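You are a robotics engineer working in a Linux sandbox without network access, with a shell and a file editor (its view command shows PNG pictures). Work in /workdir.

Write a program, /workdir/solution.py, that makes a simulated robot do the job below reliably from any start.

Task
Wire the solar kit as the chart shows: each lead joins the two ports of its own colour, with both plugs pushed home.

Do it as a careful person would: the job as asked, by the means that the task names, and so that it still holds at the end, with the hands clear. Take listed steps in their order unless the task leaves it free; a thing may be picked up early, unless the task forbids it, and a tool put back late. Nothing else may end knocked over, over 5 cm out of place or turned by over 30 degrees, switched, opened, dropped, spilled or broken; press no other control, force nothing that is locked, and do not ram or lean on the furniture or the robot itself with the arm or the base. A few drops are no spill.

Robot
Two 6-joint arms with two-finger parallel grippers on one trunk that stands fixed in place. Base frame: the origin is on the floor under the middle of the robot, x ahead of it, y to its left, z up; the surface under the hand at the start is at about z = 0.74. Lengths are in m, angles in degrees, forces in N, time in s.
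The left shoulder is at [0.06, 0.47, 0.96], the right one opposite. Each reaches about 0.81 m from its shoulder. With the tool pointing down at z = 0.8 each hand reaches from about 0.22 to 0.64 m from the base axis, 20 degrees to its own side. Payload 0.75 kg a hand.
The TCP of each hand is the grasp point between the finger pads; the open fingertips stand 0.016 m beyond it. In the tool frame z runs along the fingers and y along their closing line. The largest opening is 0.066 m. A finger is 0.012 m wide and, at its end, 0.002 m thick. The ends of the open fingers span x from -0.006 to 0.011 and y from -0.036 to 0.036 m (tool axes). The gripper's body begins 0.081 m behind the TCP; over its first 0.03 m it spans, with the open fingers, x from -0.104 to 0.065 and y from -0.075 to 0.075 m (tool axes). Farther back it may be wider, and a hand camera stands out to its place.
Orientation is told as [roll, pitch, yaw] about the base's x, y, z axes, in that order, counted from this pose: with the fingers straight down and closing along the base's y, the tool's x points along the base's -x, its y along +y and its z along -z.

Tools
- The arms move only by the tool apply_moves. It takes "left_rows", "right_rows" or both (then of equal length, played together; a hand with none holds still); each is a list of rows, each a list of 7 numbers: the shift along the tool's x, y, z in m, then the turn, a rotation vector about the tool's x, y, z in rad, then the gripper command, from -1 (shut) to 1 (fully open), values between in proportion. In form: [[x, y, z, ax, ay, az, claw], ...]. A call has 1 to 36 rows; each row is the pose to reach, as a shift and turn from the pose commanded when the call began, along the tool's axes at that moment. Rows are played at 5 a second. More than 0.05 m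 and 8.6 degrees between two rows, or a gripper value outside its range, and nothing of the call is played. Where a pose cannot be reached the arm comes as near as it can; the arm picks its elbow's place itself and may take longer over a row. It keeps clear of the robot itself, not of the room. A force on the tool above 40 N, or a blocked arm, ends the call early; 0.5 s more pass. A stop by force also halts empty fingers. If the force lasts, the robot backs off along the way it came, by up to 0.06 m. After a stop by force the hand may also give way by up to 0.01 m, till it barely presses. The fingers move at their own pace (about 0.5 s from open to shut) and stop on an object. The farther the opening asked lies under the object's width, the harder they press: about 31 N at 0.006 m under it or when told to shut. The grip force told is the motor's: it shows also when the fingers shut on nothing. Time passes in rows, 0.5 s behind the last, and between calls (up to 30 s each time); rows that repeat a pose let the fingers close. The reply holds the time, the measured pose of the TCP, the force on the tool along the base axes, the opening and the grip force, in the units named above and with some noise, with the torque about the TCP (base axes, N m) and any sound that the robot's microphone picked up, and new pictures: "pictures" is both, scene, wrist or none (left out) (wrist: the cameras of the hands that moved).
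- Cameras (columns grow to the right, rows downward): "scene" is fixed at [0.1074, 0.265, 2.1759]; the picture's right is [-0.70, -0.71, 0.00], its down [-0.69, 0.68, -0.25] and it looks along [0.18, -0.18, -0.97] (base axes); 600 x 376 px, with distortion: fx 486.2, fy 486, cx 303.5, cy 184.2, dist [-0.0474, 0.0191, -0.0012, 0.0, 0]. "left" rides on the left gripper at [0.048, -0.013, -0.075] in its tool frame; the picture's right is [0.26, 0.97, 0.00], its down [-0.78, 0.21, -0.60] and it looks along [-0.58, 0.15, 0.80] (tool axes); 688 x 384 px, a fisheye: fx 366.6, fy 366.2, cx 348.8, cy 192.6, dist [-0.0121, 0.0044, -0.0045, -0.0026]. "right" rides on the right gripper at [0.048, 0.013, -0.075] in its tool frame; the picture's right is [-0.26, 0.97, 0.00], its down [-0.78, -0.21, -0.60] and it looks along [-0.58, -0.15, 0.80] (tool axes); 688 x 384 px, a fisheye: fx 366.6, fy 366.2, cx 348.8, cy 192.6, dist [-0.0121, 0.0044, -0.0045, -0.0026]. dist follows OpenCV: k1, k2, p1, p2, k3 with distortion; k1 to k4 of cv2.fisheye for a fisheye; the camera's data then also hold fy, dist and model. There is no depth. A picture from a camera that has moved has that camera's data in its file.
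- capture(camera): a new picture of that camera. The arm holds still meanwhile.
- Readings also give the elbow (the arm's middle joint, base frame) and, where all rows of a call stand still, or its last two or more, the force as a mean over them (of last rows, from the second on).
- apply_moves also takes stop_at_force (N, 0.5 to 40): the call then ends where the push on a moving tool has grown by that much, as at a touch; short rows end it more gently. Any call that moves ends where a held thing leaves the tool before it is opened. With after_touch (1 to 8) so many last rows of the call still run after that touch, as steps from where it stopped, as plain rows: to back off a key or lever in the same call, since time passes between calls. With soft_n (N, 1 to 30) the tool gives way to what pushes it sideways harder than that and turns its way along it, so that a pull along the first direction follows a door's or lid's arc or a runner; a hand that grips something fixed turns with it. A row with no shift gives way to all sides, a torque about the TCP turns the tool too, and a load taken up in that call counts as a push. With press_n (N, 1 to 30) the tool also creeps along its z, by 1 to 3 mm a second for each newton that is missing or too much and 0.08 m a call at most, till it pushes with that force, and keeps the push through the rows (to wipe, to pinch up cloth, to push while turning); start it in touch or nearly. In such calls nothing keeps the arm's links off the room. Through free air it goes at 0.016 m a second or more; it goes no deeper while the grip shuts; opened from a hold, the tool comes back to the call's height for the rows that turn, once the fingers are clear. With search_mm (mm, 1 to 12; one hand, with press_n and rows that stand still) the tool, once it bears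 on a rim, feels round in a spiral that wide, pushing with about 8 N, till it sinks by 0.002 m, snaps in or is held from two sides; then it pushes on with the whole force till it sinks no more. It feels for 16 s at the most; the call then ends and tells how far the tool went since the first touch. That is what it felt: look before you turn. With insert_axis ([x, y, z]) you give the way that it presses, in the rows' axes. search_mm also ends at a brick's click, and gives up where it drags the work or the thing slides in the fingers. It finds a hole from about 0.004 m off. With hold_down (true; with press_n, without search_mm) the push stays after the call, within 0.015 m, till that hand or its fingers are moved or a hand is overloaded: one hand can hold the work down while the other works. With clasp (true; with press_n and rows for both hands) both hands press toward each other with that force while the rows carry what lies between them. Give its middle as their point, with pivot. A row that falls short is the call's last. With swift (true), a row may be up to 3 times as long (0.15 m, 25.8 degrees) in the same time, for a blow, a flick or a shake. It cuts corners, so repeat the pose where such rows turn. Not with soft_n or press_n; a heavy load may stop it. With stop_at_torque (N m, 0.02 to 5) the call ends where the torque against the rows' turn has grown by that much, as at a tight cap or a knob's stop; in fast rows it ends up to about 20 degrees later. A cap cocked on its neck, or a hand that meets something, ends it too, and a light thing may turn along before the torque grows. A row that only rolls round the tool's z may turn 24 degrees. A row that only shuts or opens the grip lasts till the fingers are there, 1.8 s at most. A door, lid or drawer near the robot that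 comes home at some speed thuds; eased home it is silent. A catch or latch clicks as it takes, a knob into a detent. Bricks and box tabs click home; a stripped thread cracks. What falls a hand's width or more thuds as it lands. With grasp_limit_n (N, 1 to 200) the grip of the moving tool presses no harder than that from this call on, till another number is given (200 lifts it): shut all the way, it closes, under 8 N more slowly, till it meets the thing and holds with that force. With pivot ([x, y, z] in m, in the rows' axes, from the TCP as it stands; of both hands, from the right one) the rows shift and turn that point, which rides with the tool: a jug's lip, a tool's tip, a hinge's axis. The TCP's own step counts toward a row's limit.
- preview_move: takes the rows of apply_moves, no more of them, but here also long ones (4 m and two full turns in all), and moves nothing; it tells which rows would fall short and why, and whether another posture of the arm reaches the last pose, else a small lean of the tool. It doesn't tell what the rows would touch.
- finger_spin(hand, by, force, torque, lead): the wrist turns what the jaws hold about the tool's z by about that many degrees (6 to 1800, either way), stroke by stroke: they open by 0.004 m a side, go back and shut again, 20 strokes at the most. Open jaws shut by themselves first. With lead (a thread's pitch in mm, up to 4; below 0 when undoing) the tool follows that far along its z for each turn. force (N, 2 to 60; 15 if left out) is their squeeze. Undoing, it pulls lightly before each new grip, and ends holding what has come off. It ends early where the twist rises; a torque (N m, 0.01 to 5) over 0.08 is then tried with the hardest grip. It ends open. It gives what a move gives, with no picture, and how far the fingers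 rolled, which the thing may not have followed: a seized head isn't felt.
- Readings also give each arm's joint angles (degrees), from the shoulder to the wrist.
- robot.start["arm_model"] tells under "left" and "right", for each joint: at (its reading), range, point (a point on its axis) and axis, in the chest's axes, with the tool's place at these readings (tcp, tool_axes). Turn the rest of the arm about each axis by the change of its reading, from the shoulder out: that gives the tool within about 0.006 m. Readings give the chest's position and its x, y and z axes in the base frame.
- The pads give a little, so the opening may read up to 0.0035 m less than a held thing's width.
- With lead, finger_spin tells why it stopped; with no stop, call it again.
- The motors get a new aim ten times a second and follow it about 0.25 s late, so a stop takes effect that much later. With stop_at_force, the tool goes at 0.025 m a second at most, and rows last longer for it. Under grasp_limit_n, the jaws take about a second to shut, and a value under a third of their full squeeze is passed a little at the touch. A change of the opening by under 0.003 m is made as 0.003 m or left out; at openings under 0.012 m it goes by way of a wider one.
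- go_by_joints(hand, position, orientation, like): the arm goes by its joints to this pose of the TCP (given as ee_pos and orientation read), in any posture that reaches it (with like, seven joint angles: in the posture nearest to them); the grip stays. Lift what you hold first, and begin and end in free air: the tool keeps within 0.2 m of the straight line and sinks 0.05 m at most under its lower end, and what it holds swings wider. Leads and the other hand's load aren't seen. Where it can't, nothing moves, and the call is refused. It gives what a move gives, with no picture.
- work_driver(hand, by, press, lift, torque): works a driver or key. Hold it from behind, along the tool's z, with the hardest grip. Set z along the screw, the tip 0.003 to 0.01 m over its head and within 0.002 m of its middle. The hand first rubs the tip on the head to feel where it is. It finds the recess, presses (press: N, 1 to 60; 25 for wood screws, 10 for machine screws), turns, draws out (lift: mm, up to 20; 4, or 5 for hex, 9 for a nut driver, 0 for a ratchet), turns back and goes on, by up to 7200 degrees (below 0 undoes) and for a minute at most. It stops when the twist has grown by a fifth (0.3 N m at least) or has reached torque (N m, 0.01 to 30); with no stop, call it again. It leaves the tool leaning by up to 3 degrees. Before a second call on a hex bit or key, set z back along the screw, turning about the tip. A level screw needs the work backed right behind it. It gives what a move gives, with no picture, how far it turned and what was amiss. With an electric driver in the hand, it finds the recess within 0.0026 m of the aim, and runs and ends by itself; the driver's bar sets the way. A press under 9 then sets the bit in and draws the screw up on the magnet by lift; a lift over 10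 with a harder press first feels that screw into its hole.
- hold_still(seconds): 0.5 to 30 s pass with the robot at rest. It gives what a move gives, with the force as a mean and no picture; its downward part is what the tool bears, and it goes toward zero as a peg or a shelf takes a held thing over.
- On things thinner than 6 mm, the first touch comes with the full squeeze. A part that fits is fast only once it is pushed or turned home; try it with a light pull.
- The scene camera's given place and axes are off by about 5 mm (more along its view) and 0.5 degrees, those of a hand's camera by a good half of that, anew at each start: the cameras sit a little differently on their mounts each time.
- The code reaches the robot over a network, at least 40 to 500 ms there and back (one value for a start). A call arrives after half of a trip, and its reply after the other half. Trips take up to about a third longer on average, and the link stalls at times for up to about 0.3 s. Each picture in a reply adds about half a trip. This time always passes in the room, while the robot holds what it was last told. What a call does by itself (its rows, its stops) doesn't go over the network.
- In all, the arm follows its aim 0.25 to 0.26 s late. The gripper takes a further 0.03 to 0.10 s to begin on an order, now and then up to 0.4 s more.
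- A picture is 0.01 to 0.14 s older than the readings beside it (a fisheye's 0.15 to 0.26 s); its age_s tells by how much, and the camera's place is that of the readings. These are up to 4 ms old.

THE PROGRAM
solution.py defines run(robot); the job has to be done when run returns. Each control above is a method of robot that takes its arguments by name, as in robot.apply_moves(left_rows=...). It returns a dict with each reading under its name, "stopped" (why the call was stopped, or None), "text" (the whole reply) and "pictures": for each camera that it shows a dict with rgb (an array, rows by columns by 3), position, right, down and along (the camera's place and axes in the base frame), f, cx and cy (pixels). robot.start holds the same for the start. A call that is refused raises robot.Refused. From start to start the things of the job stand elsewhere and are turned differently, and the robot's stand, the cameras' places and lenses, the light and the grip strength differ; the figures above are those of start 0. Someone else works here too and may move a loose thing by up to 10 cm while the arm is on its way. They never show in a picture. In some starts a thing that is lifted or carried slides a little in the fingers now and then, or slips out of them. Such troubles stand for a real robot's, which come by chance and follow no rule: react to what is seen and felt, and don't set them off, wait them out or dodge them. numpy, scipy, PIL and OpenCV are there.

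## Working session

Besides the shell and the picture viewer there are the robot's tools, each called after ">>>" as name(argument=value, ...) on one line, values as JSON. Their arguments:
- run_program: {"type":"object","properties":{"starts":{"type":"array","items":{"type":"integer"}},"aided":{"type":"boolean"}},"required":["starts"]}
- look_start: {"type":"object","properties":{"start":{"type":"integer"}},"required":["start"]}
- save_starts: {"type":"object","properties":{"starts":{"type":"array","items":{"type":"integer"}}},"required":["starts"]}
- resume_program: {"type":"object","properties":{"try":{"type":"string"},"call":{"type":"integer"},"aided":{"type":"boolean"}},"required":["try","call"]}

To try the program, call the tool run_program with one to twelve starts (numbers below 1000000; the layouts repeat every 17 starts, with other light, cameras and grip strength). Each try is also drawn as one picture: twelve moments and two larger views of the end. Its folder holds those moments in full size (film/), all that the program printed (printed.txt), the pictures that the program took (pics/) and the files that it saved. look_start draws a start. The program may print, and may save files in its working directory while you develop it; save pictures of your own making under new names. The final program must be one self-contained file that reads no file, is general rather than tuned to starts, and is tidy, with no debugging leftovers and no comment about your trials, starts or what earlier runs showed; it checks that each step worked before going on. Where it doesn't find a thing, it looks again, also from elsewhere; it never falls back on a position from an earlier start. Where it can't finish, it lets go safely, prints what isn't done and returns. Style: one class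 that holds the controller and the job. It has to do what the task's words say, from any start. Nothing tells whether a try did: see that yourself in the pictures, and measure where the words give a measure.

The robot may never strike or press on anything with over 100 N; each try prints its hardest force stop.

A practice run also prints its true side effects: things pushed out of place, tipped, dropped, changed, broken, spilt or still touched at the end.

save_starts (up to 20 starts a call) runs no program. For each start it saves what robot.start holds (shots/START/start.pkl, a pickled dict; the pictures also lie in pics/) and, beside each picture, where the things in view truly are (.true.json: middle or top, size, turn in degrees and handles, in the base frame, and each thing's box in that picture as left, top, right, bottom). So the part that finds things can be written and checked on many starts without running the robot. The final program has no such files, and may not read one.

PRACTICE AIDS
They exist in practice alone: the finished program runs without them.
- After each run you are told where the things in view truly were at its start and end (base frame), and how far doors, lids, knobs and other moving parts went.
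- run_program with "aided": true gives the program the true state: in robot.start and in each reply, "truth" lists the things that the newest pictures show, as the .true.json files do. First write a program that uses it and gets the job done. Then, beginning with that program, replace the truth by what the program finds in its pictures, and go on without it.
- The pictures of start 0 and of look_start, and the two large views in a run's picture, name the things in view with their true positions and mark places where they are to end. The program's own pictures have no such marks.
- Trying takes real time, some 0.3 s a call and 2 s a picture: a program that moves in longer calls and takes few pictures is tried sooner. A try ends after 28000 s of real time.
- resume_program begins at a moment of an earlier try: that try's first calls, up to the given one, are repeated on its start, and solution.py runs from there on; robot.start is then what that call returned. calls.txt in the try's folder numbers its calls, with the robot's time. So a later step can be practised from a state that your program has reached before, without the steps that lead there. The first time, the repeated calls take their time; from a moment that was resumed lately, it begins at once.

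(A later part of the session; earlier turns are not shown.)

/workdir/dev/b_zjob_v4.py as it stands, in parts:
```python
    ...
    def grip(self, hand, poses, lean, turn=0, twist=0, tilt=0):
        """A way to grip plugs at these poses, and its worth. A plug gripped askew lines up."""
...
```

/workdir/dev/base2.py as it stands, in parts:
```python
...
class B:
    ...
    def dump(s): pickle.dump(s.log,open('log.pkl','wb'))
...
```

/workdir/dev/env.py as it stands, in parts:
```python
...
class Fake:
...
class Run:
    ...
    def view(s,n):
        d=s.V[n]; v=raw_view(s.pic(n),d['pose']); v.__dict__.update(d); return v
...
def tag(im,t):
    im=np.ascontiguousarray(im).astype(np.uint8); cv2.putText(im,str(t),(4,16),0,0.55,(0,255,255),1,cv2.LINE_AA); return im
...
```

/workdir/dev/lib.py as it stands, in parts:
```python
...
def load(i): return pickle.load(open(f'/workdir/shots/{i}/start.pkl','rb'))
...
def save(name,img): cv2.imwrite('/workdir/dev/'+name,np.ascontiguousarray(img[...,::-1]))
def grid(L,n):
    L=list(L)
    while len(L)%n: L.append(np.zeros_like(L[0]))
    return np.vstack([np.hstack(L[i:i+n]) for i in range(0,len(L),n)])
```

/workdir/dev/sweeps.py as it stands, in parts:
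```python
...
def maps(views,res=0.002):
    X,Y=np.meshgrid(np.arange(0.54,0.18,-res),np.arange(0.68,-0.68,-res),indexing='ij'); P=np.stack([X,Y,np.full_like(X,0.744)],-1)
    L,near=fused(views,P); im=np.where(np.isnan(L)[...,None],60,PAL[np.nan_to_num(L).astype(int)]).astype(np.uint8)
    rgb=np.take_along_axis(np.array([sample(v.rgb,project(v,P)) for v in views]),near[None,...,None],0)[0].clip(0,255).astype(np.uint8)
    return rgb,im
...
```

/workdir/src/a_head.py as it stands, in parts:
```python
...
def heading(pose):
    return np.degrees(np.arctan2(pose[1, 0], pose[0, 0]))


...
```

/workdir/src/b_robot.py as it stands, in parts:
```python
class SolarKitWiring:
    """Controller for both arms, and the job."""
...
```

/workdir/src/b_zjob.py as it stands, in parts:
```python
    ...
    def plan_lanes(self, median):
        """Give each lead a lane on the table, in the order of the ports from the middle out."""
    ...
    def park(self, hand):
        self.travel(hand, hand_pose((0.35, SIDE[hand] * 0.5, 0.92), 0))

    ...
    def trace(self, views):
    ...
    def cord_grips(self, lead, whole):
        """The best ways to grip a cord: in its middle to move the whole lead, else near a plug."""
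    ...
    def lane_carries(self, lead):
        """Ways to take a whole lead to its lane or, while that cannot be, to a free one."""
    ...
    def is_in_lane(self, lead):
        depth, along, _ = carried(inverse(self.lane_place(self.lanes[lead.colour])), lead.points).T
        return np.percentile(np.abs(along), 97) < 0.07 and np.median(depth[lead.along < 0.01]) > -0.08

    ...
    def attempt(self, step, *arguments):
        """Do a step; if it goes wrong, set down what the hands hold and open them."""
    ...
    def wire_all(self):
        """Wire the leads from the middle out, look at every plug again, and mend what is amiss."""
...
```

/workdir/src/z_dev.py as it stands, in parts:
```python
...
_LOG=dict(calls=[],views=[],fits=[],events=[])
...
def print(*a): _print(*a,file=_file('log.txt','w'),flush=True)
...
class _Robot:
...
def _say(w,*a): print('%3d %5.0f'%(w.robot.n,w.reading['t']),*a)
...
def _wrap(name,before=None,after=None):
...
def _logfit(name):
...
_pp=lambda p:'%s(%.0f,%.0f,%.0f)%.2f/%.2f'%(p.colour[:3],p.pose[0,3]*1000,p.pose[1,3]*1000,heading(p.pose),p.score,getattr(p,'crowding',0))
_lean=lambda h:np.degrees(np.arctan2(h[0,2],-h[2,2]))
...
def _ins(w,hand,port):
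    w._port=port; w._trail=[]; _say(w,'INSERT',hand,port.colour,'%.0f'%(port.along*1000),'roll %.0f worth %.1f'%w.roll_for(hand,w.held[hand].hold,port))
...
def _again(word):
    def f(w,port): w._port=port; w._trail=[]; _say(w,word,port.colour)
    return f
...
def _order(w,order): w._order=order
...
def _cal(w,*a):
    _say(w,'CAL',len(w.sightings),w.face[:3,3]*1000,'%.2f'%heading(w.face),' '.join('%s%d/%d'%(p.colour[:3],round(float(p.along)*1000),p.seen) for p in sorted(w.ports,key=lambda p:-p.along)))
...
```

```bash
cd /workdir && cat src/a_plug.py; cat src/z_dev.py; cat dev/env.py; cat dev/sweeps.py
```

```text
# ---------------------------------------------------------------- plugs in pictures

def plug_distance(points):
    """How far points in a plug's frame lie outside its body, pin, sleeve and cord."""
    body = np.linalg.norm(np.maximum(np.abs(points) - BODY + ROUNDING, 0), axis=-1) - ROUNDING
    radius = np.interp(-points[..., 0] - BODY[0], [-0.001, 0, SLEEVE_LENGTH],
                       [PIN_RADIUS, *SLEEVE_RADII])
    stem = np.linalg.norm(points[..., 1:], axis=-1) - radius
    return np.minimum(body, np.maximum(stem, points[..., 0] - BODY[0] - PIN_LENGTH))


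def plug_edges():
    """The rounded edges of body and sleeve, as middles, directions and radii."""
    edges = [(np.insert(signs, axis, share) * (BODY - ROUNDING), np.eye(3)[axis], ROUNDING)
             for axis, count in enumerate((10, 6, 6)) for signs in product((-1.0, 1.0), repeat=2)
             for share in np.linspace(-1, 1, count)]
    edges += [((-BODY[0] - share * SLEEVE_LENGTH, 0, 0), np.eye(3)[0],
               np.interp(share, (0, 1), SLEEVE_RADII)) for share in np.linspace(0.25, 0.9, 4)]
    return [np.array(column) for column in zip(*edges * 2)]


PLUG_EDGES = plug_edges()


def plug_outline(eye):
    """Points on a plug's outline and their normals, for an eye; all in the plug's frame."""
    middles, along, radii = PLUG_EDGES
    normals = unit(np.cross(middles - eye, along))
    normals[len(normals) // 2:] *= -1
    points = middles + radii[:, None] * normals
    past = unit(points - eye)[:, None] * np.linspace(-0.05, 0.05, 41)[:, None]
    free = plug_distance(past + (points + 0.0007 * normals)[:, None]).min(1) > 0.0005
    return points[free], normals[free]


def likeness(rgb, colour):
    """How much of a lead's colour the pixels hold, beyond what wood or its gloss could."""
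    own = np.float32(COLOURS[colour])
    others = unit(np.float32([WOOD] if colour == "white" else [WOOD, GLOSS]))
    tests = own - (others @ own)[:, None] * others
    amount = (rgb @ (tests.T / (tests @ own))).min(-1)
    if colour == "white":
        amount = np.minimum(amount, rgb.sum(-1) / own.sum() - 0.12)
    return 0.08 * np.log(amount.clip(0) + 0.08)


def fit_plug(view, colour, guess, doubt, reach=0.004):
    """Fit a plug's outline to a picture, from a guess with this doubt in its own axes.

    The score is the share of the outline that lies on an edge of the plug's colour."""
    if colour not in view.likeness:
        view.likeness[colour] = likeness(view.smooth, colour)
    image, change = view.likeness[colour], np.zeros(6)
    for wide in reach * np.array([1, 0.7, 0.5, 0.35, 0.25, 0.25]):
        pose = guess @ frame(change[:3], change[3:])
        eye = carried(inverse(pose), view.pose[:3, 3])
        points, normals = plug_outline(eye)
        if len(points) < 10:
            return Record(colour=colour, pose=guess, score=0.0)
        pixel = np.linalg.norm(eye) / view.focal[0]
        steps = np.arange(-wide - 3 * pixel, wide + 3 * pixel, pixel / 3)
        pixels = project(view, carried(pose, points[:, None] + steps[:, None] * normals[:, None]))
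        fall = -7.5 * ndimage.gaussian_filter1d(sample(image, pixels), 3, order=1, mode="nearest")
        best = (fall * np.exp(-0.5 * (steps / (1.2 * wide)) ** 2)).argmax(1)
        weight = np.clip(fall[np.arange(len(best)), best] / 0.03, 0, 1)
        sharp = np.linalg.norm(np.gradient(sample(view.smooth, pixels), axis=1), axis=-1)
        best = (sharp * np.exp(-0.5 * ((steps - steps[best, None]) / (2 * pixel)) ** 2)).argmax(1)
        weight *= in_picture(view, pixels).all(1)
        slopes = np.c_[normals, np.cross(points, normals)]
        step, noise = np.zeros(6), max(1.4 * pixel, 0.0003)
        for _ in range(8):
            error = steps[best] - slopes @ step
            trust = slopes.T * weight / (1 + (error / max(wide / 3, noise / 2)) ** 2) / noise ** 2
            step = np.linalg.solve(trust @ slopes + np.diag(doubt ** -2.0),
                                   trust @ steps[best] - change / doubt ** 2)
        change += step
    agrees = weight * (np.abs(error) < max(1.5 * pixel, 0.0005))
    return Record(colour=colour, pose=guess @ frame(change[:3], change[3:]), score=float(agrees.mean()))


def best_fit(view, colour, likely, doubt, others, wider):
    """Fit from the likely pose and, if that fits poorly, from other guesses with a wider doubt."""
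    best = fit_plug(view, colour, likely, doubt)
    if best.score < 0.8:
        other = max((fit_plug(view, colour, guess, wider) for guess in others),
                    key=lambda plug: plug.score)
        best = other if other.score > best.score + 0.08 else best
    return best


def fit_held(view, colour, likely):
    """Fit a plug between the fingers, where it may have tipped or slid."""
    fits = []
    for handicap, slides, pitches in ((0, [0], [0]), (0.03, [0], (-9, 9)),
                                      (0.08, (-0.006, 0, 0.006), (-18, 0, 18))):
        for x, pitch in product(slides, pitches):
            plug = fit_plug(view, colour, likely @ turned(pitch=pitch, at=(x, 0, 0)), DOUBT_HELD)
            fits.append((plug.score - handicap, plug))
        best = max(fits, key=lambda fit: fit[0])[1]
        if handicap and best.score > 0.7:
            break
    return best


def propped(pose, eye):
    """Poses of a plug resting on cords that look much like this one from the eye."""
    toward = (eye - pose[:3, 3]) / (eye[2] - pose[2, 3])
    return [nudged(pose, toward * (LYING + height - pose[2, 3])) @ turned(roll, pitch)
            for height in (0.002, 0.009, 0.017)
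            for roll, pitch in ((0, 0), (0, 12), (0, -12), (-28, 0), (28, 0))]


def tints(rgb):
    """Redness and blueness, in units of the table's own grain, and brightness."""
    red, green, blue = np.moveaxis(np.log(np.asarray(rgb, np.float32) + 4), -1, 0)
    return np.stack([(red - green) / 0.03, (blue - green) / 0.06, red], -1)


def lead_pixels(rgb):
    """For each pixel the index of the lead colour that it shows; -1 for none, NaN for a finger.

    Light changes the colours, but hardly the way in which they differ from the table's."""
    coarse = rgb[4::8, 4::8]
    plain = (np.linalg.norm(chroma(coarse) - chroma(WOOD), axis=-1) < 0.08) & (coarse[..., 0] > 50)
    usual = np.median(tints(coarse[plain]), 0) if plain.sum() > 30 else tints(WOOD)
    table = ndimage.median_filter(np.where(plain[..., None], tints(coarse), usual), (11, 11, 1))
    apart = tints(rgb) - cv2.resize(table, rgb.shape[1::-1])
    tint, light, level = apart[..., :2], apart[..., 2], rgb.max(-1) / np.exp(usual[2])
    labels = (tint @ unit((tints(list(COLOURS.values())) - tints(WOOD))[:, :2]).T).argmax(-1)
    cold = np.isin(labels, (LABEL["white"], LABEL["blue"]))
    labels[cold] = np.where(light[cold] > -0.15, LABEL["white"], LABEL["blue"])
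    least = np.array([LEAST_TINT[colour] for colour in COLOURS])[labels] - 10 * light.clip(-0.3, 0)
    least += 4 * (cold & (level < 0.5))
    labels[(np.linalg.norm(tint, axis=-1) < least) | (level < 0.25)] = -1
    # In glare, only the rim of an orange plug differs from the wood.
    rimmed = cv2.morphologyEx(np.uint8(labels == LABEL["orange"]), cv2.MORPH_CLOSE,
                              cv2.getStructuringElement(cv2.MORPH_ELLIPSE, (29, 29)))
    labels[(rimmed > 0) & (labels < 0) & ((light > 0.04) | (rgb[..., 0] > 250))] = LABEL["orange"]
    hidden = ndimage.binary_opening((level < 0.42) & (labels < 0), np.ones((13, 13)))
    hidden = ndimage.binary_dilation(hidden, iterations=3) & (labels < 0)
    return np.where(hidden, np.nan, labels).astype(np.float32)


def labels_at(view, points):
    """The lead colours that a picture shows at these places; -1 for none, NaN outside it."""
    pixels = project(view, points)
    inside = in_picture(view, pixels)
    column, row = np.moveaxis(np.where(inside[..., None], pixels.round(), 0).astype(int), -1, 0)
    return np.where(inside, view.labels[row, column], np.nan)


def hidden_by(view, pose, points, beyond=0.002):
    """Whether the camera sees these points through a plug at this pose, or close by it."""
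    eye, points = (carried(inverse(pose), place) for place in (view.pose[:3, 3], points))
    along = np.linalg.norm(eye) + np.arange(-0.03, 0.031, 0.003)[:, None]
    return plug_distance(eye + unit(points - eye)[..., None, :] * along).min(-1) < beyond


def crowding(view, plug):
    """Share of the room that the fingers need at a plug in which other things lie."""
    beside, top = (carried(plug.pose, list(product(np.arange(-0.02, 0.015, 0.002), across, [z])))
                   for across, z in ((np.r_[-16:-8:2, 10:18:2] / 1000, -0.003),
                                     ((-0.003, 0, 0.003), BODY[2])))
    cords = labels_at(view, beside[~hidden_by(view, plug.pose, beside)]) >= 0
    over = labels_at(view, top[hidden_by(view, plug.pose, top, -0.001)])
    return cords.mean() + np.mean((over >= 0) & (over != LABEL[plug.colour]))


def is_solid(view, plug):
    """Whether a fitted outline is all in sight and filled with its colour, but for cords on it."""
    body = list(product(np.arange(-0.013, 0.013, 0.001), (-0.004, -0.002, 0, 0.002, 0.004), [0.005]))
    sleeve = [(x, 0, 0) for x in np.arange(-0.026, -0.014, 0.001)]
    shown = labels_at(view, carried(plug.pose, body + sleeve))
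    return (np.mean(shown == LABEL[plug.colour]) > 0.55 and np.mean(shown < 0) < 0.15
            and np.mean(np.isnan(shown)) < 0.03)


def table_places(middle, reach, kit_front, step=0.002):
    """A grid of places on the table, round a middle and short of the kit."""
    low = np.maximum(middle[:2] - reach, (TABLE_BACK, -TABLE_HALF_WIDTH))
    high = np.minimum(middle[:2] + reach, (kit_front - 0.008, TABLE_HALF_WIDTH))
    return np.stack(np.meshgrid(*map(np.arange, low, high, (step, step)), CORD_LYING), -1)[:, :, 0]


def find_plugs(view, colour, kit_front, seated):
    """The plugs of a colour that lie near the camera, leaving out those at the seated poses."""
    eye = view.pose[:3, 3]
    places = table_places(eye, 0.3, kit_front) + (0, 0, LYING - CORD_LYING)
    thick = ndimage.uniform_filter(1.0 * (labels_at(view, places) == LABEL[colour]), 7) > 0.55
    middles = places[thick & (np.linalg.norm(places - eye, axis=-1) < 1.45 * (eye[2] - TABLE))]
    middles = middles[::1 + len(middles) // 800]
    for pose in seated:
        middles = middles[~hidden_by(view, pose, middles)]
    within = [(x, y, 0.002, 1.0) for x in (-0.012, -0.004, 0.004, 0.012) for y in (-0.005, 0.005)]
    within += [(x, 0, -0.001, 0.9) for x in (-0.020, -0.025, -0.030, -0.036)]
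    around = [(x, y, 0, -0.6) for x in (-0.026, -0.010, 0.010) for y in (-0.014, 0.014)]
    around += [(x, y, 0, -0.45) for x in (0.026, 0.034) for y in (-0.007, -0.003, 0, 0.003, 0.007)]
    probes, worth = np.split(np.array(within + around), [3], axis=1)
    yaws = np.arange(0, 360, 10)
    probes = np.array([carried(turned(yaw=yaw), probes) for yaw in yaws])
    shown = labels_at(view, middles[:, None, None] + probes)
    match = np.where(np.isnan(shown), 0.3, shown == LABEL[colour]) @ worth[:, 0]
    plugs = []
    for _ in range(4):
        if not match.size or match.max() < 7:
            break
        place, turn = np.unravel_index(match.argmax(), match.shape)
        guess = turned(yaw=yaws[turn], at=middles[place])
        plug = best_fit(view, colour, guess, DOUBT_FOUND, propped(guess, eye)[::5], DOUBT_PROPPED)
        match[np.linalg.norm(middles - middles[place], axis=1) < 0.008] = 0
        if plug.score > 0.55 and is_solid(view, plug) and all(
                plug_distance(carried(inverse(other.pose), plug.pose[:3, 3])) > 0.004
                for other in plugs):
            plug.crowding, plug.eye = crowding(view, plug), eye
            plugs.append(plug)
            match[plug_distance(carried(inverse(plug.pose), middles)) < 0.005] = 0
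    return plugs


def next_aim(misses):
    """Where a hole most likely is, across a port, given where the pin did not go in."""
    places = np.stack(np.meshgrid(*[np.arange(-0.004, 0.0041, 0.00025)] * 2), -1)
    chance = np.exp(-0.5 * (places ** 2).sum(-1) / 0.0012 ** 2)
    for miss in misses:
        chance *= 1 - 0.85 * np.exp(-(((places - miss) ** 2).sum(-1) / 0.0018 ** 2) ** 2)
    return places.reshape(-1, 2)[ndimage.gaussian_filter(chance, 4).argmax()]


# ---------------------------------------------------------------- cords in pictures

def fused_labels(views, points):
    """The lead colours at these places, each as the nearest camera that sees it shows it."""
    shown = np.array([labels_at(view, points) for view in views])
    ranges = np.array([np.linalg.norm(points - view.pose[:3, 3], axis=-1) for view in views])
    nearest = np.where(np.isnan(shown), np.inf, ranges).argmin(0)
    return np.take_along_axis(shown, nearest[None], 0)[0]


def trace_lead(colour, places, labels, anchor):
    """A lead's points, and how far along its cord each is from a loose plug; None if unseen.

    The anchor is where the cord leaves a seated plug, if there is one."""
    own = labels == LABEL[colour]
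    points, ends = places[own], ndimage.gaussian_filter(1.0 * own, 2.5)[own] > 0.7
    if len(points) < 100:
        return None
    tree = KDTree(points)
    steps = tree.sparse_distance_matrix(tree, 0.04).tocsr()
    steps.data += 2 * (steps.data - 0.012).clip(0)
    _, parts = connected_components(steps)
    sizes = np.bincount(parts)[parts]
    away = -sizes if anchor is None else np.linalg.norm(points - anchor, axis=1)
    ends &= (sizes > sizes.max() / 3) & ((away > 0.03) | (anchor is None))
    if not ends.any():
        along = dijkstra(steps, indices=np.where(sizes == sizes.max(), away, np.inf).argmin())
        ends[np.nan_to_num(along, posinf=0).argmax()] = True
    along = dijkstra(steps, indices=np.flatnonzero(ends), min_only=True)
    return Record(colour=colour, points=points[along < 1], along=along[along < 1], anchor=anchor)


def cord_poses(points, places):
    """Poses that lie along a cord, which is given by its points, near these places."""
    weight = np.exp(-0.5 * (distance_matrix(places, points) / 0.006) ** 2)
    middles = weight @ points / weight.sum(1, keepdims=True)
    offsets = (points - middles[:, None]) @ (1, 1j, 0)
    yaws = np.angle((weight * offsets ** 2).sum(1), deg=True) / 2
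    return np.array([turned(yaw=yaw, at=middle) for yaw, middle in zip(yaws, middles)])


def covered(poses, points, back, ahead, aside):
    """How many of the points lie in a box about each pose."""
    x, y, _ = np.moveaxis((points - poses[:, None, :3, 3]) @ poses[:, :3, :3], -1, 0)
    return ((x > -back) & (x < ahead) & (np.abs(y) < aside)).sum(1)


# ======================= development wrapper
import pickle as _pickle, time as _time, traceback as _tb, sys as _sys, os as _os
np.set_printoptions(linewidth=220,suppress=True,precision=1)
_LOG=dict(calls=[],views=[],fits=[],events=[])
_print=print; _files={}
def _file(name,mode):
    if name not in _files: _files[name]=open(name,mode)
    return _files[name]
def print(*a): _print(*a,file=_file('log.txt','w'),flush=True)
class _Abort(Exception): pass
class _Robot:
    def __init__(s,r): s.r=r; s.start=r.start; s.Refused=r.Refused; s.n=0; s.truth=[]
    def __getattr__(s,name):
        f=getattr(s.r,name)
        def call(**k):
            try: rep=f(**k)
            finally: s.n+=1
            s.truth=rep.get('truth',[])
            _LOG['calls'].append((name,k,{'n':s.n,**{a:b for a,b in rep.items() if a!='pictures'}}))
            if name=='capture':
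                p=rep['pictures'][k['camera']]
                f2=_file('pics.pkl','wb'); _LOG.setdefault('index',{})[s.n]=f2.tell()
                _pickle.dump(dict(p,rgb=cv2.imencode('.png',np.asarray(p['rgb'],np.uint8))[1],truth=s.truth),f2); f2.flush()
            return rep
        return call
def _say(w,*a): print('%3d %5.0f'%(w.robot.n,w.reading['t']),*a)
def _extra(r): return [l.replace('the force on the tool passed its limit at','force').split('(the read')[0].split('; the comm')[0][:90] for l in r['text'].split('\n') if not l.startswith(('left_','right_','t:','chest','left joints','right joints','stops so far','taken','truth'))] or ''
def _wrap(name,before=None,after=None):
    if not hasattr(SolarKitWiring,name): return
    f=getattr(SolarKitWiring,name)
    def g(w,*a,**k):
        if before: before(w,*a,**k)
        r=f(w,*a,**k)
        if after: after(w,r,*a,**k)
        return r
    setattr(SolarKitWiring,name,g)
def _callers():
    f=_sys._getframe(2); out=[]
    while f:
        if not f.f_code.co_name.startswith(('_','<')) and f.f_code.co_name not in ('g','move','stroke'): out.append(f.f_code.co_name)
        f=f.f_back
    return out
def _state(w,hand):
    m=gap(w.goal[hand],w.pose(hand)); r=w.reading
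    return '%s P%s miss%s F%s op %.1f'%(hand[0],(w.pose(hand)[:3,3]*1000).round(),m[:3]*1000,np.round(r[hand+'_force']),r[hand+'_opening']*1000)
def _view(w,v,hand,*a,**k):
    v.n=w.robot.n; v.tool=w.pose(hand)
    _LOG['views'].append({k:x for k,x in vars(v).items() if k in ('n','hand','pose','read','joints','lens','focal','middle','tool')})
    _LOG['views'][-1].update(caller=_callers()[0],face=w.face,seated=[(p.colour,w.home(p)) for p in w.ports if p.grip])
_wrap('look',after=_view)
def _moved(w,ok,goals,*a,**k):
    caller=_callers()[0]
    for hand in goals:
        if caller=='line_up' and hand in w.held:
            s,c=w.pin_at(hand,w._port); w._trail.append('%.1f(%.1f,%.1f)'%(s*1000,*(c*1000)))
        if caller!='press' and (not ok or caller in _VERBOSE or _extra(w.reading)): _say(w,'    ',caller,_state(w,hand),_extra(w.reading))
_VERBOSE={'set_fingers'}
_wrap('move',after=_moved)
def _pressed(w,r,hand,port,short,across,force):
    s,c=w.pin_at(hand,port); t=w.reading['text']
    w._trail.append('F%d:%.1f(%.1f,%.1f)[%.0f]%s'%(force,s*1000,*(c*1000),np.linalg.norm(w.reading[hand+'_force']),_extra(w.reading)))
    if force==0: _say(w,'     push',' '.join(w._trail[3:] if w._trail[0][0]!='F' else w._trail)); w._trail=[]
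_wrap('press',after=_pressed)
def _logfit(name):
    f=globals()[name]
    def g(view,colour,guess,doubt,*a,**k):
        r=f(view,colour,guess,doubt,*a,**k); caller=_sys._getframe(1).f_code.co_name
        if caller in ('best_fit','<genexpr>'): return r
        _LOG['fits'].append(dict(n=getattr(view,'n',None) or _W.robot.n,caller=caller,colour=colour,guess=guess,doubt=doubt,pose=r.pose,score=r.score))
        if caller!='find_plugs':
            d=gap(inverse(guess)@r.pose,np.eye(4)); print('%3d       '%_W.robot.n,'    fit',caller,colour,'%.2f'%r.score,d[:3]*1000,np.degrees(d[3:]),_true(r))
        return r
    globals()[name]=g
_logfit('fit_plug'); _logfit('best_fit')
def _true(p):
    T=[t for t in _W.robot.truth if t['name']==p.colour+' plug']
    if not T: return ''
    t=min(T,key=lambda t:np.linalg.norm(t['centre']-p.pose[:3,3])); return 'true%s yaw%+.0f tilt%d'%(((t['centre']-p.pose[:3,3])*1000).round(),(t['yaw']-heading(p.pose))%180-90,t['tilt'])
_pp=lambda p:'%s(%.0f,%.0f,%.0f)%.2f/%.2f'%(p.colour[:3],p.pose[0,3]*1000,p.pose[1,3]*1000,heading(p.pose),p.score,getattr(p,'crowding',0))
_lean=lambda h:np.degrees(np.arctan2(h[0,2],-h[2,2]))
_wrap('scan',after=lambda w,v,place,*a,**k:_say(w,'  scan',v.hand[0],(np.array(place[:2])*1000).round(),' '.join(map(_pp,v.plugs))))
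_wrap('pick',before=lambda w,p,g,*a,**k:_say(w,'PICK',g.hand,_pp(p),'lean %.0f askew %s at %.0f worth %.1f'%(_lean(g.hold),np.degrees(gap(g.askew,np.eye(4))[3:]).round(),g.hold[0,3]*1000,g.worth)))
def _ins(w,hand,port):
    w._port=port; w._trail=[]; _say(w,'INSERT',hand,port.colour,'%.0f'%(port.along*1000),'roll %.0f worth %.1f'%w.roll_for(hand,w.held[hand].hold,port))
_wrap('insert',before=_ins)
def _again(word):
    def f(w,port): w._port=port; w._trail=[]; _say(w,word,port.colour)
    return f
_wrap('push_again',before=_again('AGAIN')); _wrap('free_lead',before=_again('FREE'))
def _drawn(w,*a): _say(w,'     DRAW',' '.join(w._trail)); w._trail=[]
_wrap('draw_out',after=_drawn)
_wrap('leave',after=lambda w,r,hand,port,*a:_say(w,'WIRED' if port.home else 'STARTED' if port.grip else 'EMPTY',port.colour))
def _order(w,order): w._order=order
_wrap('wire_all',before=_order)
def _held_picture(w,r,hand,port,*a):
    if r and _HELD_PICTURE:
        v=w.look(hand); _LOG['events'].append(dict(kind='snap',n=w.robot.n,hand=hand,colour=port.colour,home=w.home(port),tool=w.pose(hand),hold=w.held[hand].hold))
_HELD_PICTURE=False
_wrap('push',after=_held_picture)
_wrap('lay_down',before=lambda w,hand,s,*a:_say(w,'LAY',hand,s[:2,3]*1000,'%.0f'%heading(s)))
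_wrap('tow',after=lambda w,r,hand,mate,far:_say(w,'TOW',hand,'%.0f'%(far*1000),w.held_pose(hand)[:3,3]*1000,'%.0f'%heading(w.held_pose(hand))))
def _cal(w,*a):
    _say(w,'CAL',len(w.sightings),w.face[:3,3]*1000,'%.2f'%heading(w.face),' '.join('%s%d/%d'%(p.colour[:3],round(float(p.along)*1000),p.seen) for p in sorted(w.ports,key=lambda p:-p.along)))
_wrap('survey_kit',after=_cal)
def _checkpoint(w,*a):
    if _SCENE: w.robot.capture(camera='scene')
    _say(w,'== ADVANCE',*a); _pickle.dump({k:v for k,v in vars(w).items() if k not in ('robot','reading')},open('ck_%d.pkl'%w.robot.n,'wb'))
    w._steps=getattr(w,'_steps',0)+1
    if w._steps-1.5*sum(p.home for p in w.ports)>_PATIENCE: raise _Abort()
_SCENE=True; _PATIENCE=14
_wrap('advance',before=_checkpoint)
def run(robot):
    global _W
    t=_time.process_time(); print(_time.ctime()); _W=w=SolarKitWiring(_Robot(robot))
    if robot.start['t']>1:
        name=open('/workdir/dev/resume.txt').read().strip(); vars(w).update(_pickle.load(open(name,'rb'))); w._steps=1.5*sum(p.home for p in w.ports)
        w.robot.n=int(name.split('ck_')[1][:-4])
    try: globals().get('experiment',(lambda w:(w.wire_all(w._order),w.park('left'),w.park('right'))) if w.ports else SolarKitWiring.run)(w)
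    except Exception: print(_tb.format_exc())
    _cal(w); print(_time.ctime(),'cpu %.0f'%(_time.process_time()-t),'wired',sum(p.home for p in w.ports))
    _print('wired',sum(p.home for p in w.ports),'t %.0f'%w.reading['t'],'steps',getattr(w,'_steps',0))
    w.robot.capture(camera='scene')
    _LOG['end']=dict(face=w.face,errors=w.errors,ports=[vars(p) for p in w.ports],sightings=[vars(s) for s in w.sightings])
    _pickle.dump(_LOG,open('log.pkl','wb'))
import sys,time,glob; sys.path.insert(0,'/workdir/dev')
from lib import *
exec(''.join(open(f).read() for f in sorted(glob.glob('/workdir/src/[ab]_*.py'))))
np.set_printoptions(suppress=True,precision=2,linewidth=220)
class Fake:
    def __init__(s,i): s.start=load(i)
def raw_view(p,pose=None):
    read=np.eye(4); read[:3,:3]=Rotation.from_matrix(np.array([p['right'],p['down'],p['along']]).T).as_matrix(); read[:3,3]=p['position']
    v=Record(rgb=np.asarray(p['rgb'],np.float32),pose=read if pose is None else pose,lens=np.r_[np.flip(p['dist']),1.0],focal=np.array([p['f'],p['fy']]),middle=np.array([p['cx'],p['cy']]),likeness={})
    v.smooth=cv2.GaussianBlur(v.rgb,(0,0),0.7); v.labels=lead_pixels(v.smooth); return v
def overlay(im,view,fit,M=np.eye(3)[:2],col=(0,255,255),r=3):
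    eye=carried(inverse(fit.pose),view.pose[:3,3]); pts,_=plug_outline(eye); uv=project(view,carried(fit.pose,pts))
    T=lambda p:tuple(np.round((M@np.r_[p,1])*4).astype(int))
    for p in uv: cv2.circle(im,T(p),r,col,-1,cv2.LINE_AA,2)
    cv2.circle(im,T(project(view,carried(fit.pose,(BODY[0]+PIN_LENGTH,0,0)))),10,(255,0,255),1,cv2.LINE_AA,2)
def draw(view,fit,size=300,text='',wide=0.033):
    c=project(view,fit.pose[:3,3]); span=wide/distance(fit.pose,view.pose)*view.focal[0]; k=size/2/span
    M=np.array([[-k,0,size/2+k*c[0]],[0,-k,size/2+k*c[1]]]); im=cv2.warpAffine(view.rgb,M,(size,size),flags=cv2.INTER_CUBIC).clip(0,255).astype(np.uint8)
    overlay(im,view,fit,M); cv2.putText(im,'%s %.2f'%(text,fit.score),(4,14),0,0.45,(255,255,255),1,cv2.LINE_AA); return im
def label_image(view):
    pal=np.array(list(COLOURS.values())+[(0,0,0)],np.uint8); return np.where(np.isnan(view.labels)[...,None],60,pal[np.nan_to_num(view.labels).astype(int)]).astype(np.uint8)
class Run:
    def __init__(s,name):
        s.dir=sorted(glob.glob(f'/workdir/runs/{name}*'))[0]; s.log=pickle.load(open(s.dir+'/log.pkl','rb')); s.V={v['n']:v for v in s.log['views']}
    def pic(s,n):
        if 'pics' in s.log: p=dict(s.log['pics'][n])
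        else:
            with open(s.dir+'/pics.pkl','rb') as f: f.seek(s.log['index'][n]); p=pickle.load(f)
        p['rgb']=cv2.imdecode(p['rgb'],1); return p
    def view(s,n):
        d=s.V[n]; v=raw_view(s.pic(n),d['pose']); v.__dict__.update(d); return v
    def scenes(s): return [n for n in s.log.get('pics') or s.log['index'] if n not in s.V]
    def fits(s,caller=None): return [Record(**f) for f in s.log['fits'] if caller is None or f['caller'] in caller]
    def text(s,n): return [c[2]['text'] for c in s.log['calls'] if c[2]['n']==n][0]
def tag(im,t):
    im=np.ascontiguousarray(im).astype(np.uint8); cv2.putText(im,str(t),(4,16),0,0.55,(0,255,255),1,cv2.LINE_AA); return im
def top(view,x=(0.2,0.6),y=(-0.3,0.3),res=0.001,z=0.745):
    X,Y=np.meshgrid(np.arange(x[1],x[0],-res),np.arange(y[1],y[0],-res),indexing='ij')
    return sample(view.rgb,project(view,np.stack([X,Y,np.full_like(X,z)],-1))).clip(0,255).astype(np.uint8)
def states(R,start):
    w=SolarKitWiring(Fake(start)); out=[]
    for n,(name,k,rep) in enumerate(R.log['calls'],1):
        w.reading={**w.reading,**rep}
        if name!='apply_moves': continue
        whole=not rep['stopped'] and 'out of reach' not in rep['text']
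        for hand in HANDS:
            rows=k.get(hand+'_rows')
            if not rows: continue
            w.aim[hand]=w.aim[hand]@frame(rows[-1][:3],rows[-1][3:6]) if whole else w.read_pose(hand)
            arm=w.arm[hand]; q=w.joints(hand); chain=np.array(links(arm,q)); tool=w.read_pose(hand)
            axes=np.einsum('nij,nj->ni',chain[:,:3,:3],arm.axes); pts=np.einsum('nij,nj->ni',chain[:,:3,:3],arm.points)+chain[:,:3,3]
            J=np.vstack([np.cross(axes,tool[:3,3]-pts).T,axes.T]); W=np.r_[rep[hand+'_force'],rep[hand+'_moment']]
            out.append(Record(n=n,hand=hand,whole=whole,q=q,J=J,W=W,tau=-J.T@W,dq=np.linalg.solve(J,gap(w.aim[hand],tool)),aim=w.aim[hand],tool=tool,rows=len(rows),text=rep['text']))
    return out
exec(open('/workdir/dev/env.py').read())
def fused(views, points, what=labels_at):
    shown = np.array([labels_at(view, points) for view in views])
    far = np.array([np.linalg.norm(points - view.pose[:3, 3], axis=-1) for view in views])
    nearest = np.where(np.isnan(shown), np.inf, far).argmin(0)
    return np.take_along_axis(shown, nearest[None], 0)[0], nearest
PAL=np.array(list(COLOURS.values())+[(0,0,0)],np.uint8)
def maps(views,res=0.002):
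    X,Y=np.meshgrid(np.arange(0.54,0.18,-res),np.arange(0.68,-0.68,-res),indexing='ij'); P=np.stack([X,Y,np.full_like(X,0.744)],-1)
    L,near=fused(views,P); im=np.where(np.isnan(L)[...,None],60,PAL[np.nan_to_num(L).astype(int)]).astype(np.uint8)
    rgb=np.take_along_axis(np.array([sample(v.rgb,project(v,P)) for v in views]),near[None,...,None],0)[0].clip(0,255).astype(np.uint8)
    return rgb,im
if __name__=='__main__':
    out=[]
    for name in sys.argv[1:]:
        R=Run(name); views=[R.view(n) for n in [n for n in sorted(R.V) if R.V[n]["pose"][2,3]>1.08][-8:]]
        a,b=maps(views); out+=[tag(a,name),b]
    save('o.png',grid(out,2))
```

```bash
cd /workdir && cp src/z_dev.py dev/z_dev_v4.py && python - <<'EOF'
s=open('src/z_dev.py').read()
a=s.index("_wrap('scan'"); b=s.index("def _ins(")
s=s[:a]+'''_wrap('scan',after=lambda w,plugs,colour,slant:_say(w,'  scan',colour,slant,(w.whereabouts[colour][:2]*1000).round(),' '.join(map(_pp,plugs))))
_wrap('pick',before=lambda w,p,g,*a,**k:_say(w,'PICK',g.hand,_pp(p),'lean %.0f twist %d worth %.1f'%(_lean(g.hold),g.twist,g.worth)))
def _traced(w,r,views):
    _LOG['events'].append(dict(kind='sweep',n=w.robot.n,views=[v.n for v in views],leads={c:vars(l) for c,l in w.leads.items()}))
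    _say(w,'  sweep',' '.join('%s(%.0f,%.0f|%.0f%s)'%(c[:3],*(w.whereabouts[c][:2]*1000),l.along.max()*1000,'*' if w.is_in_lane(l) else '') for c,l in w.leads.items()))
_wrap('trace',after=_traced)
def _carry(w,way):
    g=way.grip; _save(w)
    _LOG['events'].append(dict(kind='carry',n=w.robot.n,hand=g.hand,colour=g.lead.colour,spot=g.spot,grasp=g.grasp,route=way.route))
    _say(w,'CARRY',g.hand,g.lead.colour,'at',(g.spot[:2,3]*1000).round(),'%.0f'%heading(g.pinch),'len %.0f'%(g.length*1000),'to',(way.route[-1][:2,3]*1000).round(),'worth %.1f/%.1f'%(g.worth,way.worth))
_wrap('carry',before=_carry)
_wrap('rearrange',before=lambda w,port,whole:_say(w,'REARRANGE',port.colour,whole))
_wrap('put_back',before=lambda w,hand:_say(w,'PUT BACK',hand))
'''+s[b:]
s=s.replace("_wrap('push_again',before=_again('AGAIN')); _wrap('free_lead',before=_again('FREE'))","_wrap('push_again',before=_again('AGAIN'))")
s=s.replace('''def _order(w,order): w._order=order
_wrap('wire_all',before=_order)
''','''def _sorted(w,*a): w._sorted=True
_wrap('wire_all',before=_sorted)
''')
a=s.index("_wrap('lay_down'"); b=s.index("def _cal(")
s=s[:a]+s[b:]
s=s.replace('''def _checkpoint(w,*a):
    if _SCENE: w.robot.capture(camera='scene')
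    _say(w,'== ADVANCE',*a); _pickle.dump({k:v for k,v in vars(w).items() if k not in ('robot','reading')},open('ck_%d.pkl'%w.robot.n,'wb'))
''','''def _save(w):
    if _SCENE: w.robot.capture(camera='scene')
    _pickle.dump({k:v for k,v in vars(w).items() if k not in ('robot','reading')},open('ck_%d.pkl'%w.robot.n,'wb'))
def _checkpoint(w,*a):
    _save(w); _say(w,'== ADVANCE',*a)
''')
s=s.replace("(lambda w:(w.wire_all(w._order),w.park('left'),w.park('right')))","(lambda w:(getattr(w,'_sorted',0) or w.attempt(w.sort_leads),w.wire_all(),w.park('left'),w.park('right')))")
s=s.replace("_logfit('fit_plug'); _logfit('best_fit')","_logfit('fit_plug'); _logfit('best_fit'); _logfit('fit_held')")
s=s.replace("def g(view,colour,guess,doubt,*a,**k):\n        r=f(view,colour,guess,doubt,*a,**k)","def g(view,colour,guess,*a,**k):\n        r=f(view,colour,guess,*a,**k)")
s=s.replace("if caller in ('best_fit','<genexpr>'): return r","if caller in ('best_fit','<genexpr>','fit_held'): return r").replace("guess=guess,doubt=doubt,","guess=guess,")
open('src/z_dev.py','w').write(s)
EOF
cat > dev/plan.py <<'EOF'
exec(open('/workdir/dev/sweeps.py').read().split("if __name__")[0])
def restore(name,ck=None):
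    R=Run(name); start=int(R.dir.split('start')[-1].split('_')[0])
    w=SolarKitWiring(Fake(start if start<37 else start%17))
    st=pickle.load(open(sorted(glob.glob(R.dir+'/ck_*.pkl'))[0] if ck is None else R.dir+'/ck_%d.pkl'%ck,'rb'))
    for k,v in st.items():
        if k in vars(w): setattr(w,k,v)
    return R,w
def px(p): return (int(round((0.68-p[1])/0.002)),int(round((0.54-p[0])/0.002)))
if __name__=='__main__':
    out=[]
    for name in sys.argv[1:]:
        R,w=restore(name); w.lanes={}; w.whereabouts={}; w.bad_spots=np.zeros((0,3))
        w.plan_lanes(np.median([p.along for p in w.ports if p.seen>1]))
        views=[R.view(n) for n in [n for n in sorted(R.V) if R.V[n]["pose"][2,3]>1.08][-8:]]
        t=time.time(); w.trace(views); print(name,'trace %.1fs'%(time.time()-t),{c:round(l,3) for c,l in w.lanes.items()})
        a,b=maps(views); b=np.ascontiguousarray(b)
        for c,lead in w.leads.items():
            for p in lead.points[lead.along<0.001]: cv2.circle(b,px(p),0,(0,255,255),-1)
            t=time.time(); grips=list(w.cord_grips(lead,True)); t1=time.time()-t
            t=time.time(); ways=w.lane_carries(lead); t2=time.time()-t
            best=max(ways,key=lambda x:x.worth) if ways else None
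            print('  ',c,len(lead.points),'max %.0f'%(lead.along.max()*1000),'lane' if w.is_in_lane(lead) else '',' '.join('%s%.0f'%(g.hand[0],g.worth) for g in grips),'%.1f %.1fs'%(t1,t2),
                  best and '%s at %s course %.0f -> %s worth %.1f'%(best.grip.hand,(best.grip.spot[:2,3]*1000).round(),heading(best.grip.pinch),(best.route[-1][:2,3]*1000).round(),best.worth))
            if best: cv2.circle(b,px(best.grip.spot[:3,3]),5,(255,0,255),1)
        out+=[tag(a,name),b]
    save('o.png',grid(out,2))
EOF
python dev/plan.py 017_start4 017_start11 017_start26 017_start32 2>&1 | sed 's/np.float64//g'
```

```text
017_start4 trace 0.5s {'orange': (-0.12), 'white': (0.13), 'green': (-0.24), 'red': (0.25), 'blue': (-0.36), 'yellow': (0.37), 'purple': (-0.48)}
   orange 579 max 306  r8 r10 0.4 0.4s right at [ 283. -221.] course -56 -> [ 242. -360.] worth -31.5
   white 812 max 217  l10 l10 r10 r10 0.3 0.5s left at [290. -36.] course -1 -> [235. 490.] worth -35.3
   green 762 max 216  l10 l8 0.3 0.4s left at [256. 279.] course 29 -> [235. 485.] worth -32.8
   red 740 max 216  l5 l6 r6 r6 0.3 0.5s left at [ 237. -116.] course -8 -> [236. 503.] worth -26.0
   blue 728 max 217  r10 r10 0.4 0.5s right at [ 271. -270.] course 10 -> [ 242. -480.] worth -26.3
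   yellow 799 max 212  l8 l8 0.4 0.5s left at [244. 368.] course -32 -> [235. 497.] worth -29.3
   purple 668 max 195  l6 l3 r7 r5 0.4 0.6s right at [217.  13.] course 30 -> [ 245. -498.] worth 32.7
017_start11 trace 0.5s {'orange': (-0.129), 'white': (0.121), 'green': (-0.249), 'red': (0.241), 'blue': (-0.369), 'yellow': (0.361), 'purple': (-0.489)}
   orange 850 max 213  r10 r10 0.3 0.4s right at [ 264. -391.] course -11 -> [ 226. -485.] worth -28.7
   white 736 max 217  l3 l4 r7 r7 0.4 0.6s left at [ 232. -100.] course 14 -> [235. 496.] worth -40.1
   green 741 max 218  l7 l6 0.3 0.4s left at [229. 246.] course 30 -> [233. 348.] worth -31.5
   red 643 max 219  l10 l10 r10 r10 0.4 0.6s left at [281. -38.] course -35 -> [230. 480.] worth -23.2
   blue 681 max 217  r8 r8 0.3 0.6s right at [ 253. -359.] course 18 -> [ 228. -262.] worth -30.2
   yellow 786 max 217  l9 l8 r-12 0.3 0.5s left at [258. 209.] course 12 -> [232. 480.] worth -27.7
   purple 651 max 210  l4 l4 r-6 r-9 0.3 0.5s left at [213. 198.] course -26 -> [229. 138.] worth -31.7
017_start26 trace 0.5s {'orange': (-0.124), 'white': (0.126), 'green': (-0.244), 'red': (0.246), 'blue': (-0.364), 'yellow': (0.366), 'purple': (-0.484)}
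   orange 857 max 147  r10 r8 0.3 0.5s right at [ 260. -283.] course -37 -> [ 236. -363.] worth -29.5
   white 737 max 218  l8 l10 r7 r8 0.3 0.5s left at [267.  78.] course -28 -> [234.   3.] worth -28.5
   green 699 max 217  l10 l8 0.4 0.5s left at [257. 329.] course 26 -> [233. 363.] worth -25.0
   red 720 max 217  l7 l7 r10 r10 0.4 0.6s right at [ 275. -131.] course 1 -> [ 234. -482.] worth -40.8
   blue 663 max 216  l-14 l-11 r5 r5 0.3 0.5s right at [ 212. -194.] course -11 -> [ 235. -481.] worth -30.0
   yellow 788 max 213  l10 l10 0.4 0.6s left at [259. 243.] course 6 -> [233. 248.] worth -26.4
   purple 710 max 217  l5 l6 r3 r2 0.4 0.6s right at [227.  91.] course 5 -> [ 234. -497.] worth 29.1
017_start32 trace 0.6s {'orange': (-0.126), 'white': (0.124), 'green': (-0.246), 'red': (0.244), 'blue': (-0.366), 'yellow': (0.364), 'purple': (-0.486)}
   orange 1007 max 210  r10 r10 0.4 0.4s right at [ 294. -535.] course 31 -> [ 234. -483.] worth -26.6
   white 651 max 468  l8 l8 r8 r8 0.3 0.5s right at [240. -16.] course 10 -> [237.   1.] worth -61.7
   green 732 max 215  l8 l8 0.4 0.5s left at [246. 473.] course -34 -> [237. 500.] worth -31.2
   red 719 max 216  l6 l6 r5 r6 0.3 0.5s right at [238. -32.] course -32 -> [ 237. -111.] worth -32.9
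   blue 711 max 219  r10 r10 0.4 0.5s right at [ 277. -288.] course 5 -> [ 234. -363.] worth -17.9
   yellow 846 max 212  l10 l10 0.4 0.5s left at [276. 310.] course -15 -> [236. 247.] worth -27.4
   purple 721 max 217  l8 l8 r8 r7 0.4 0.5s left at [250. 126.] course -4 -> [238. 139.] worth -28.3
```

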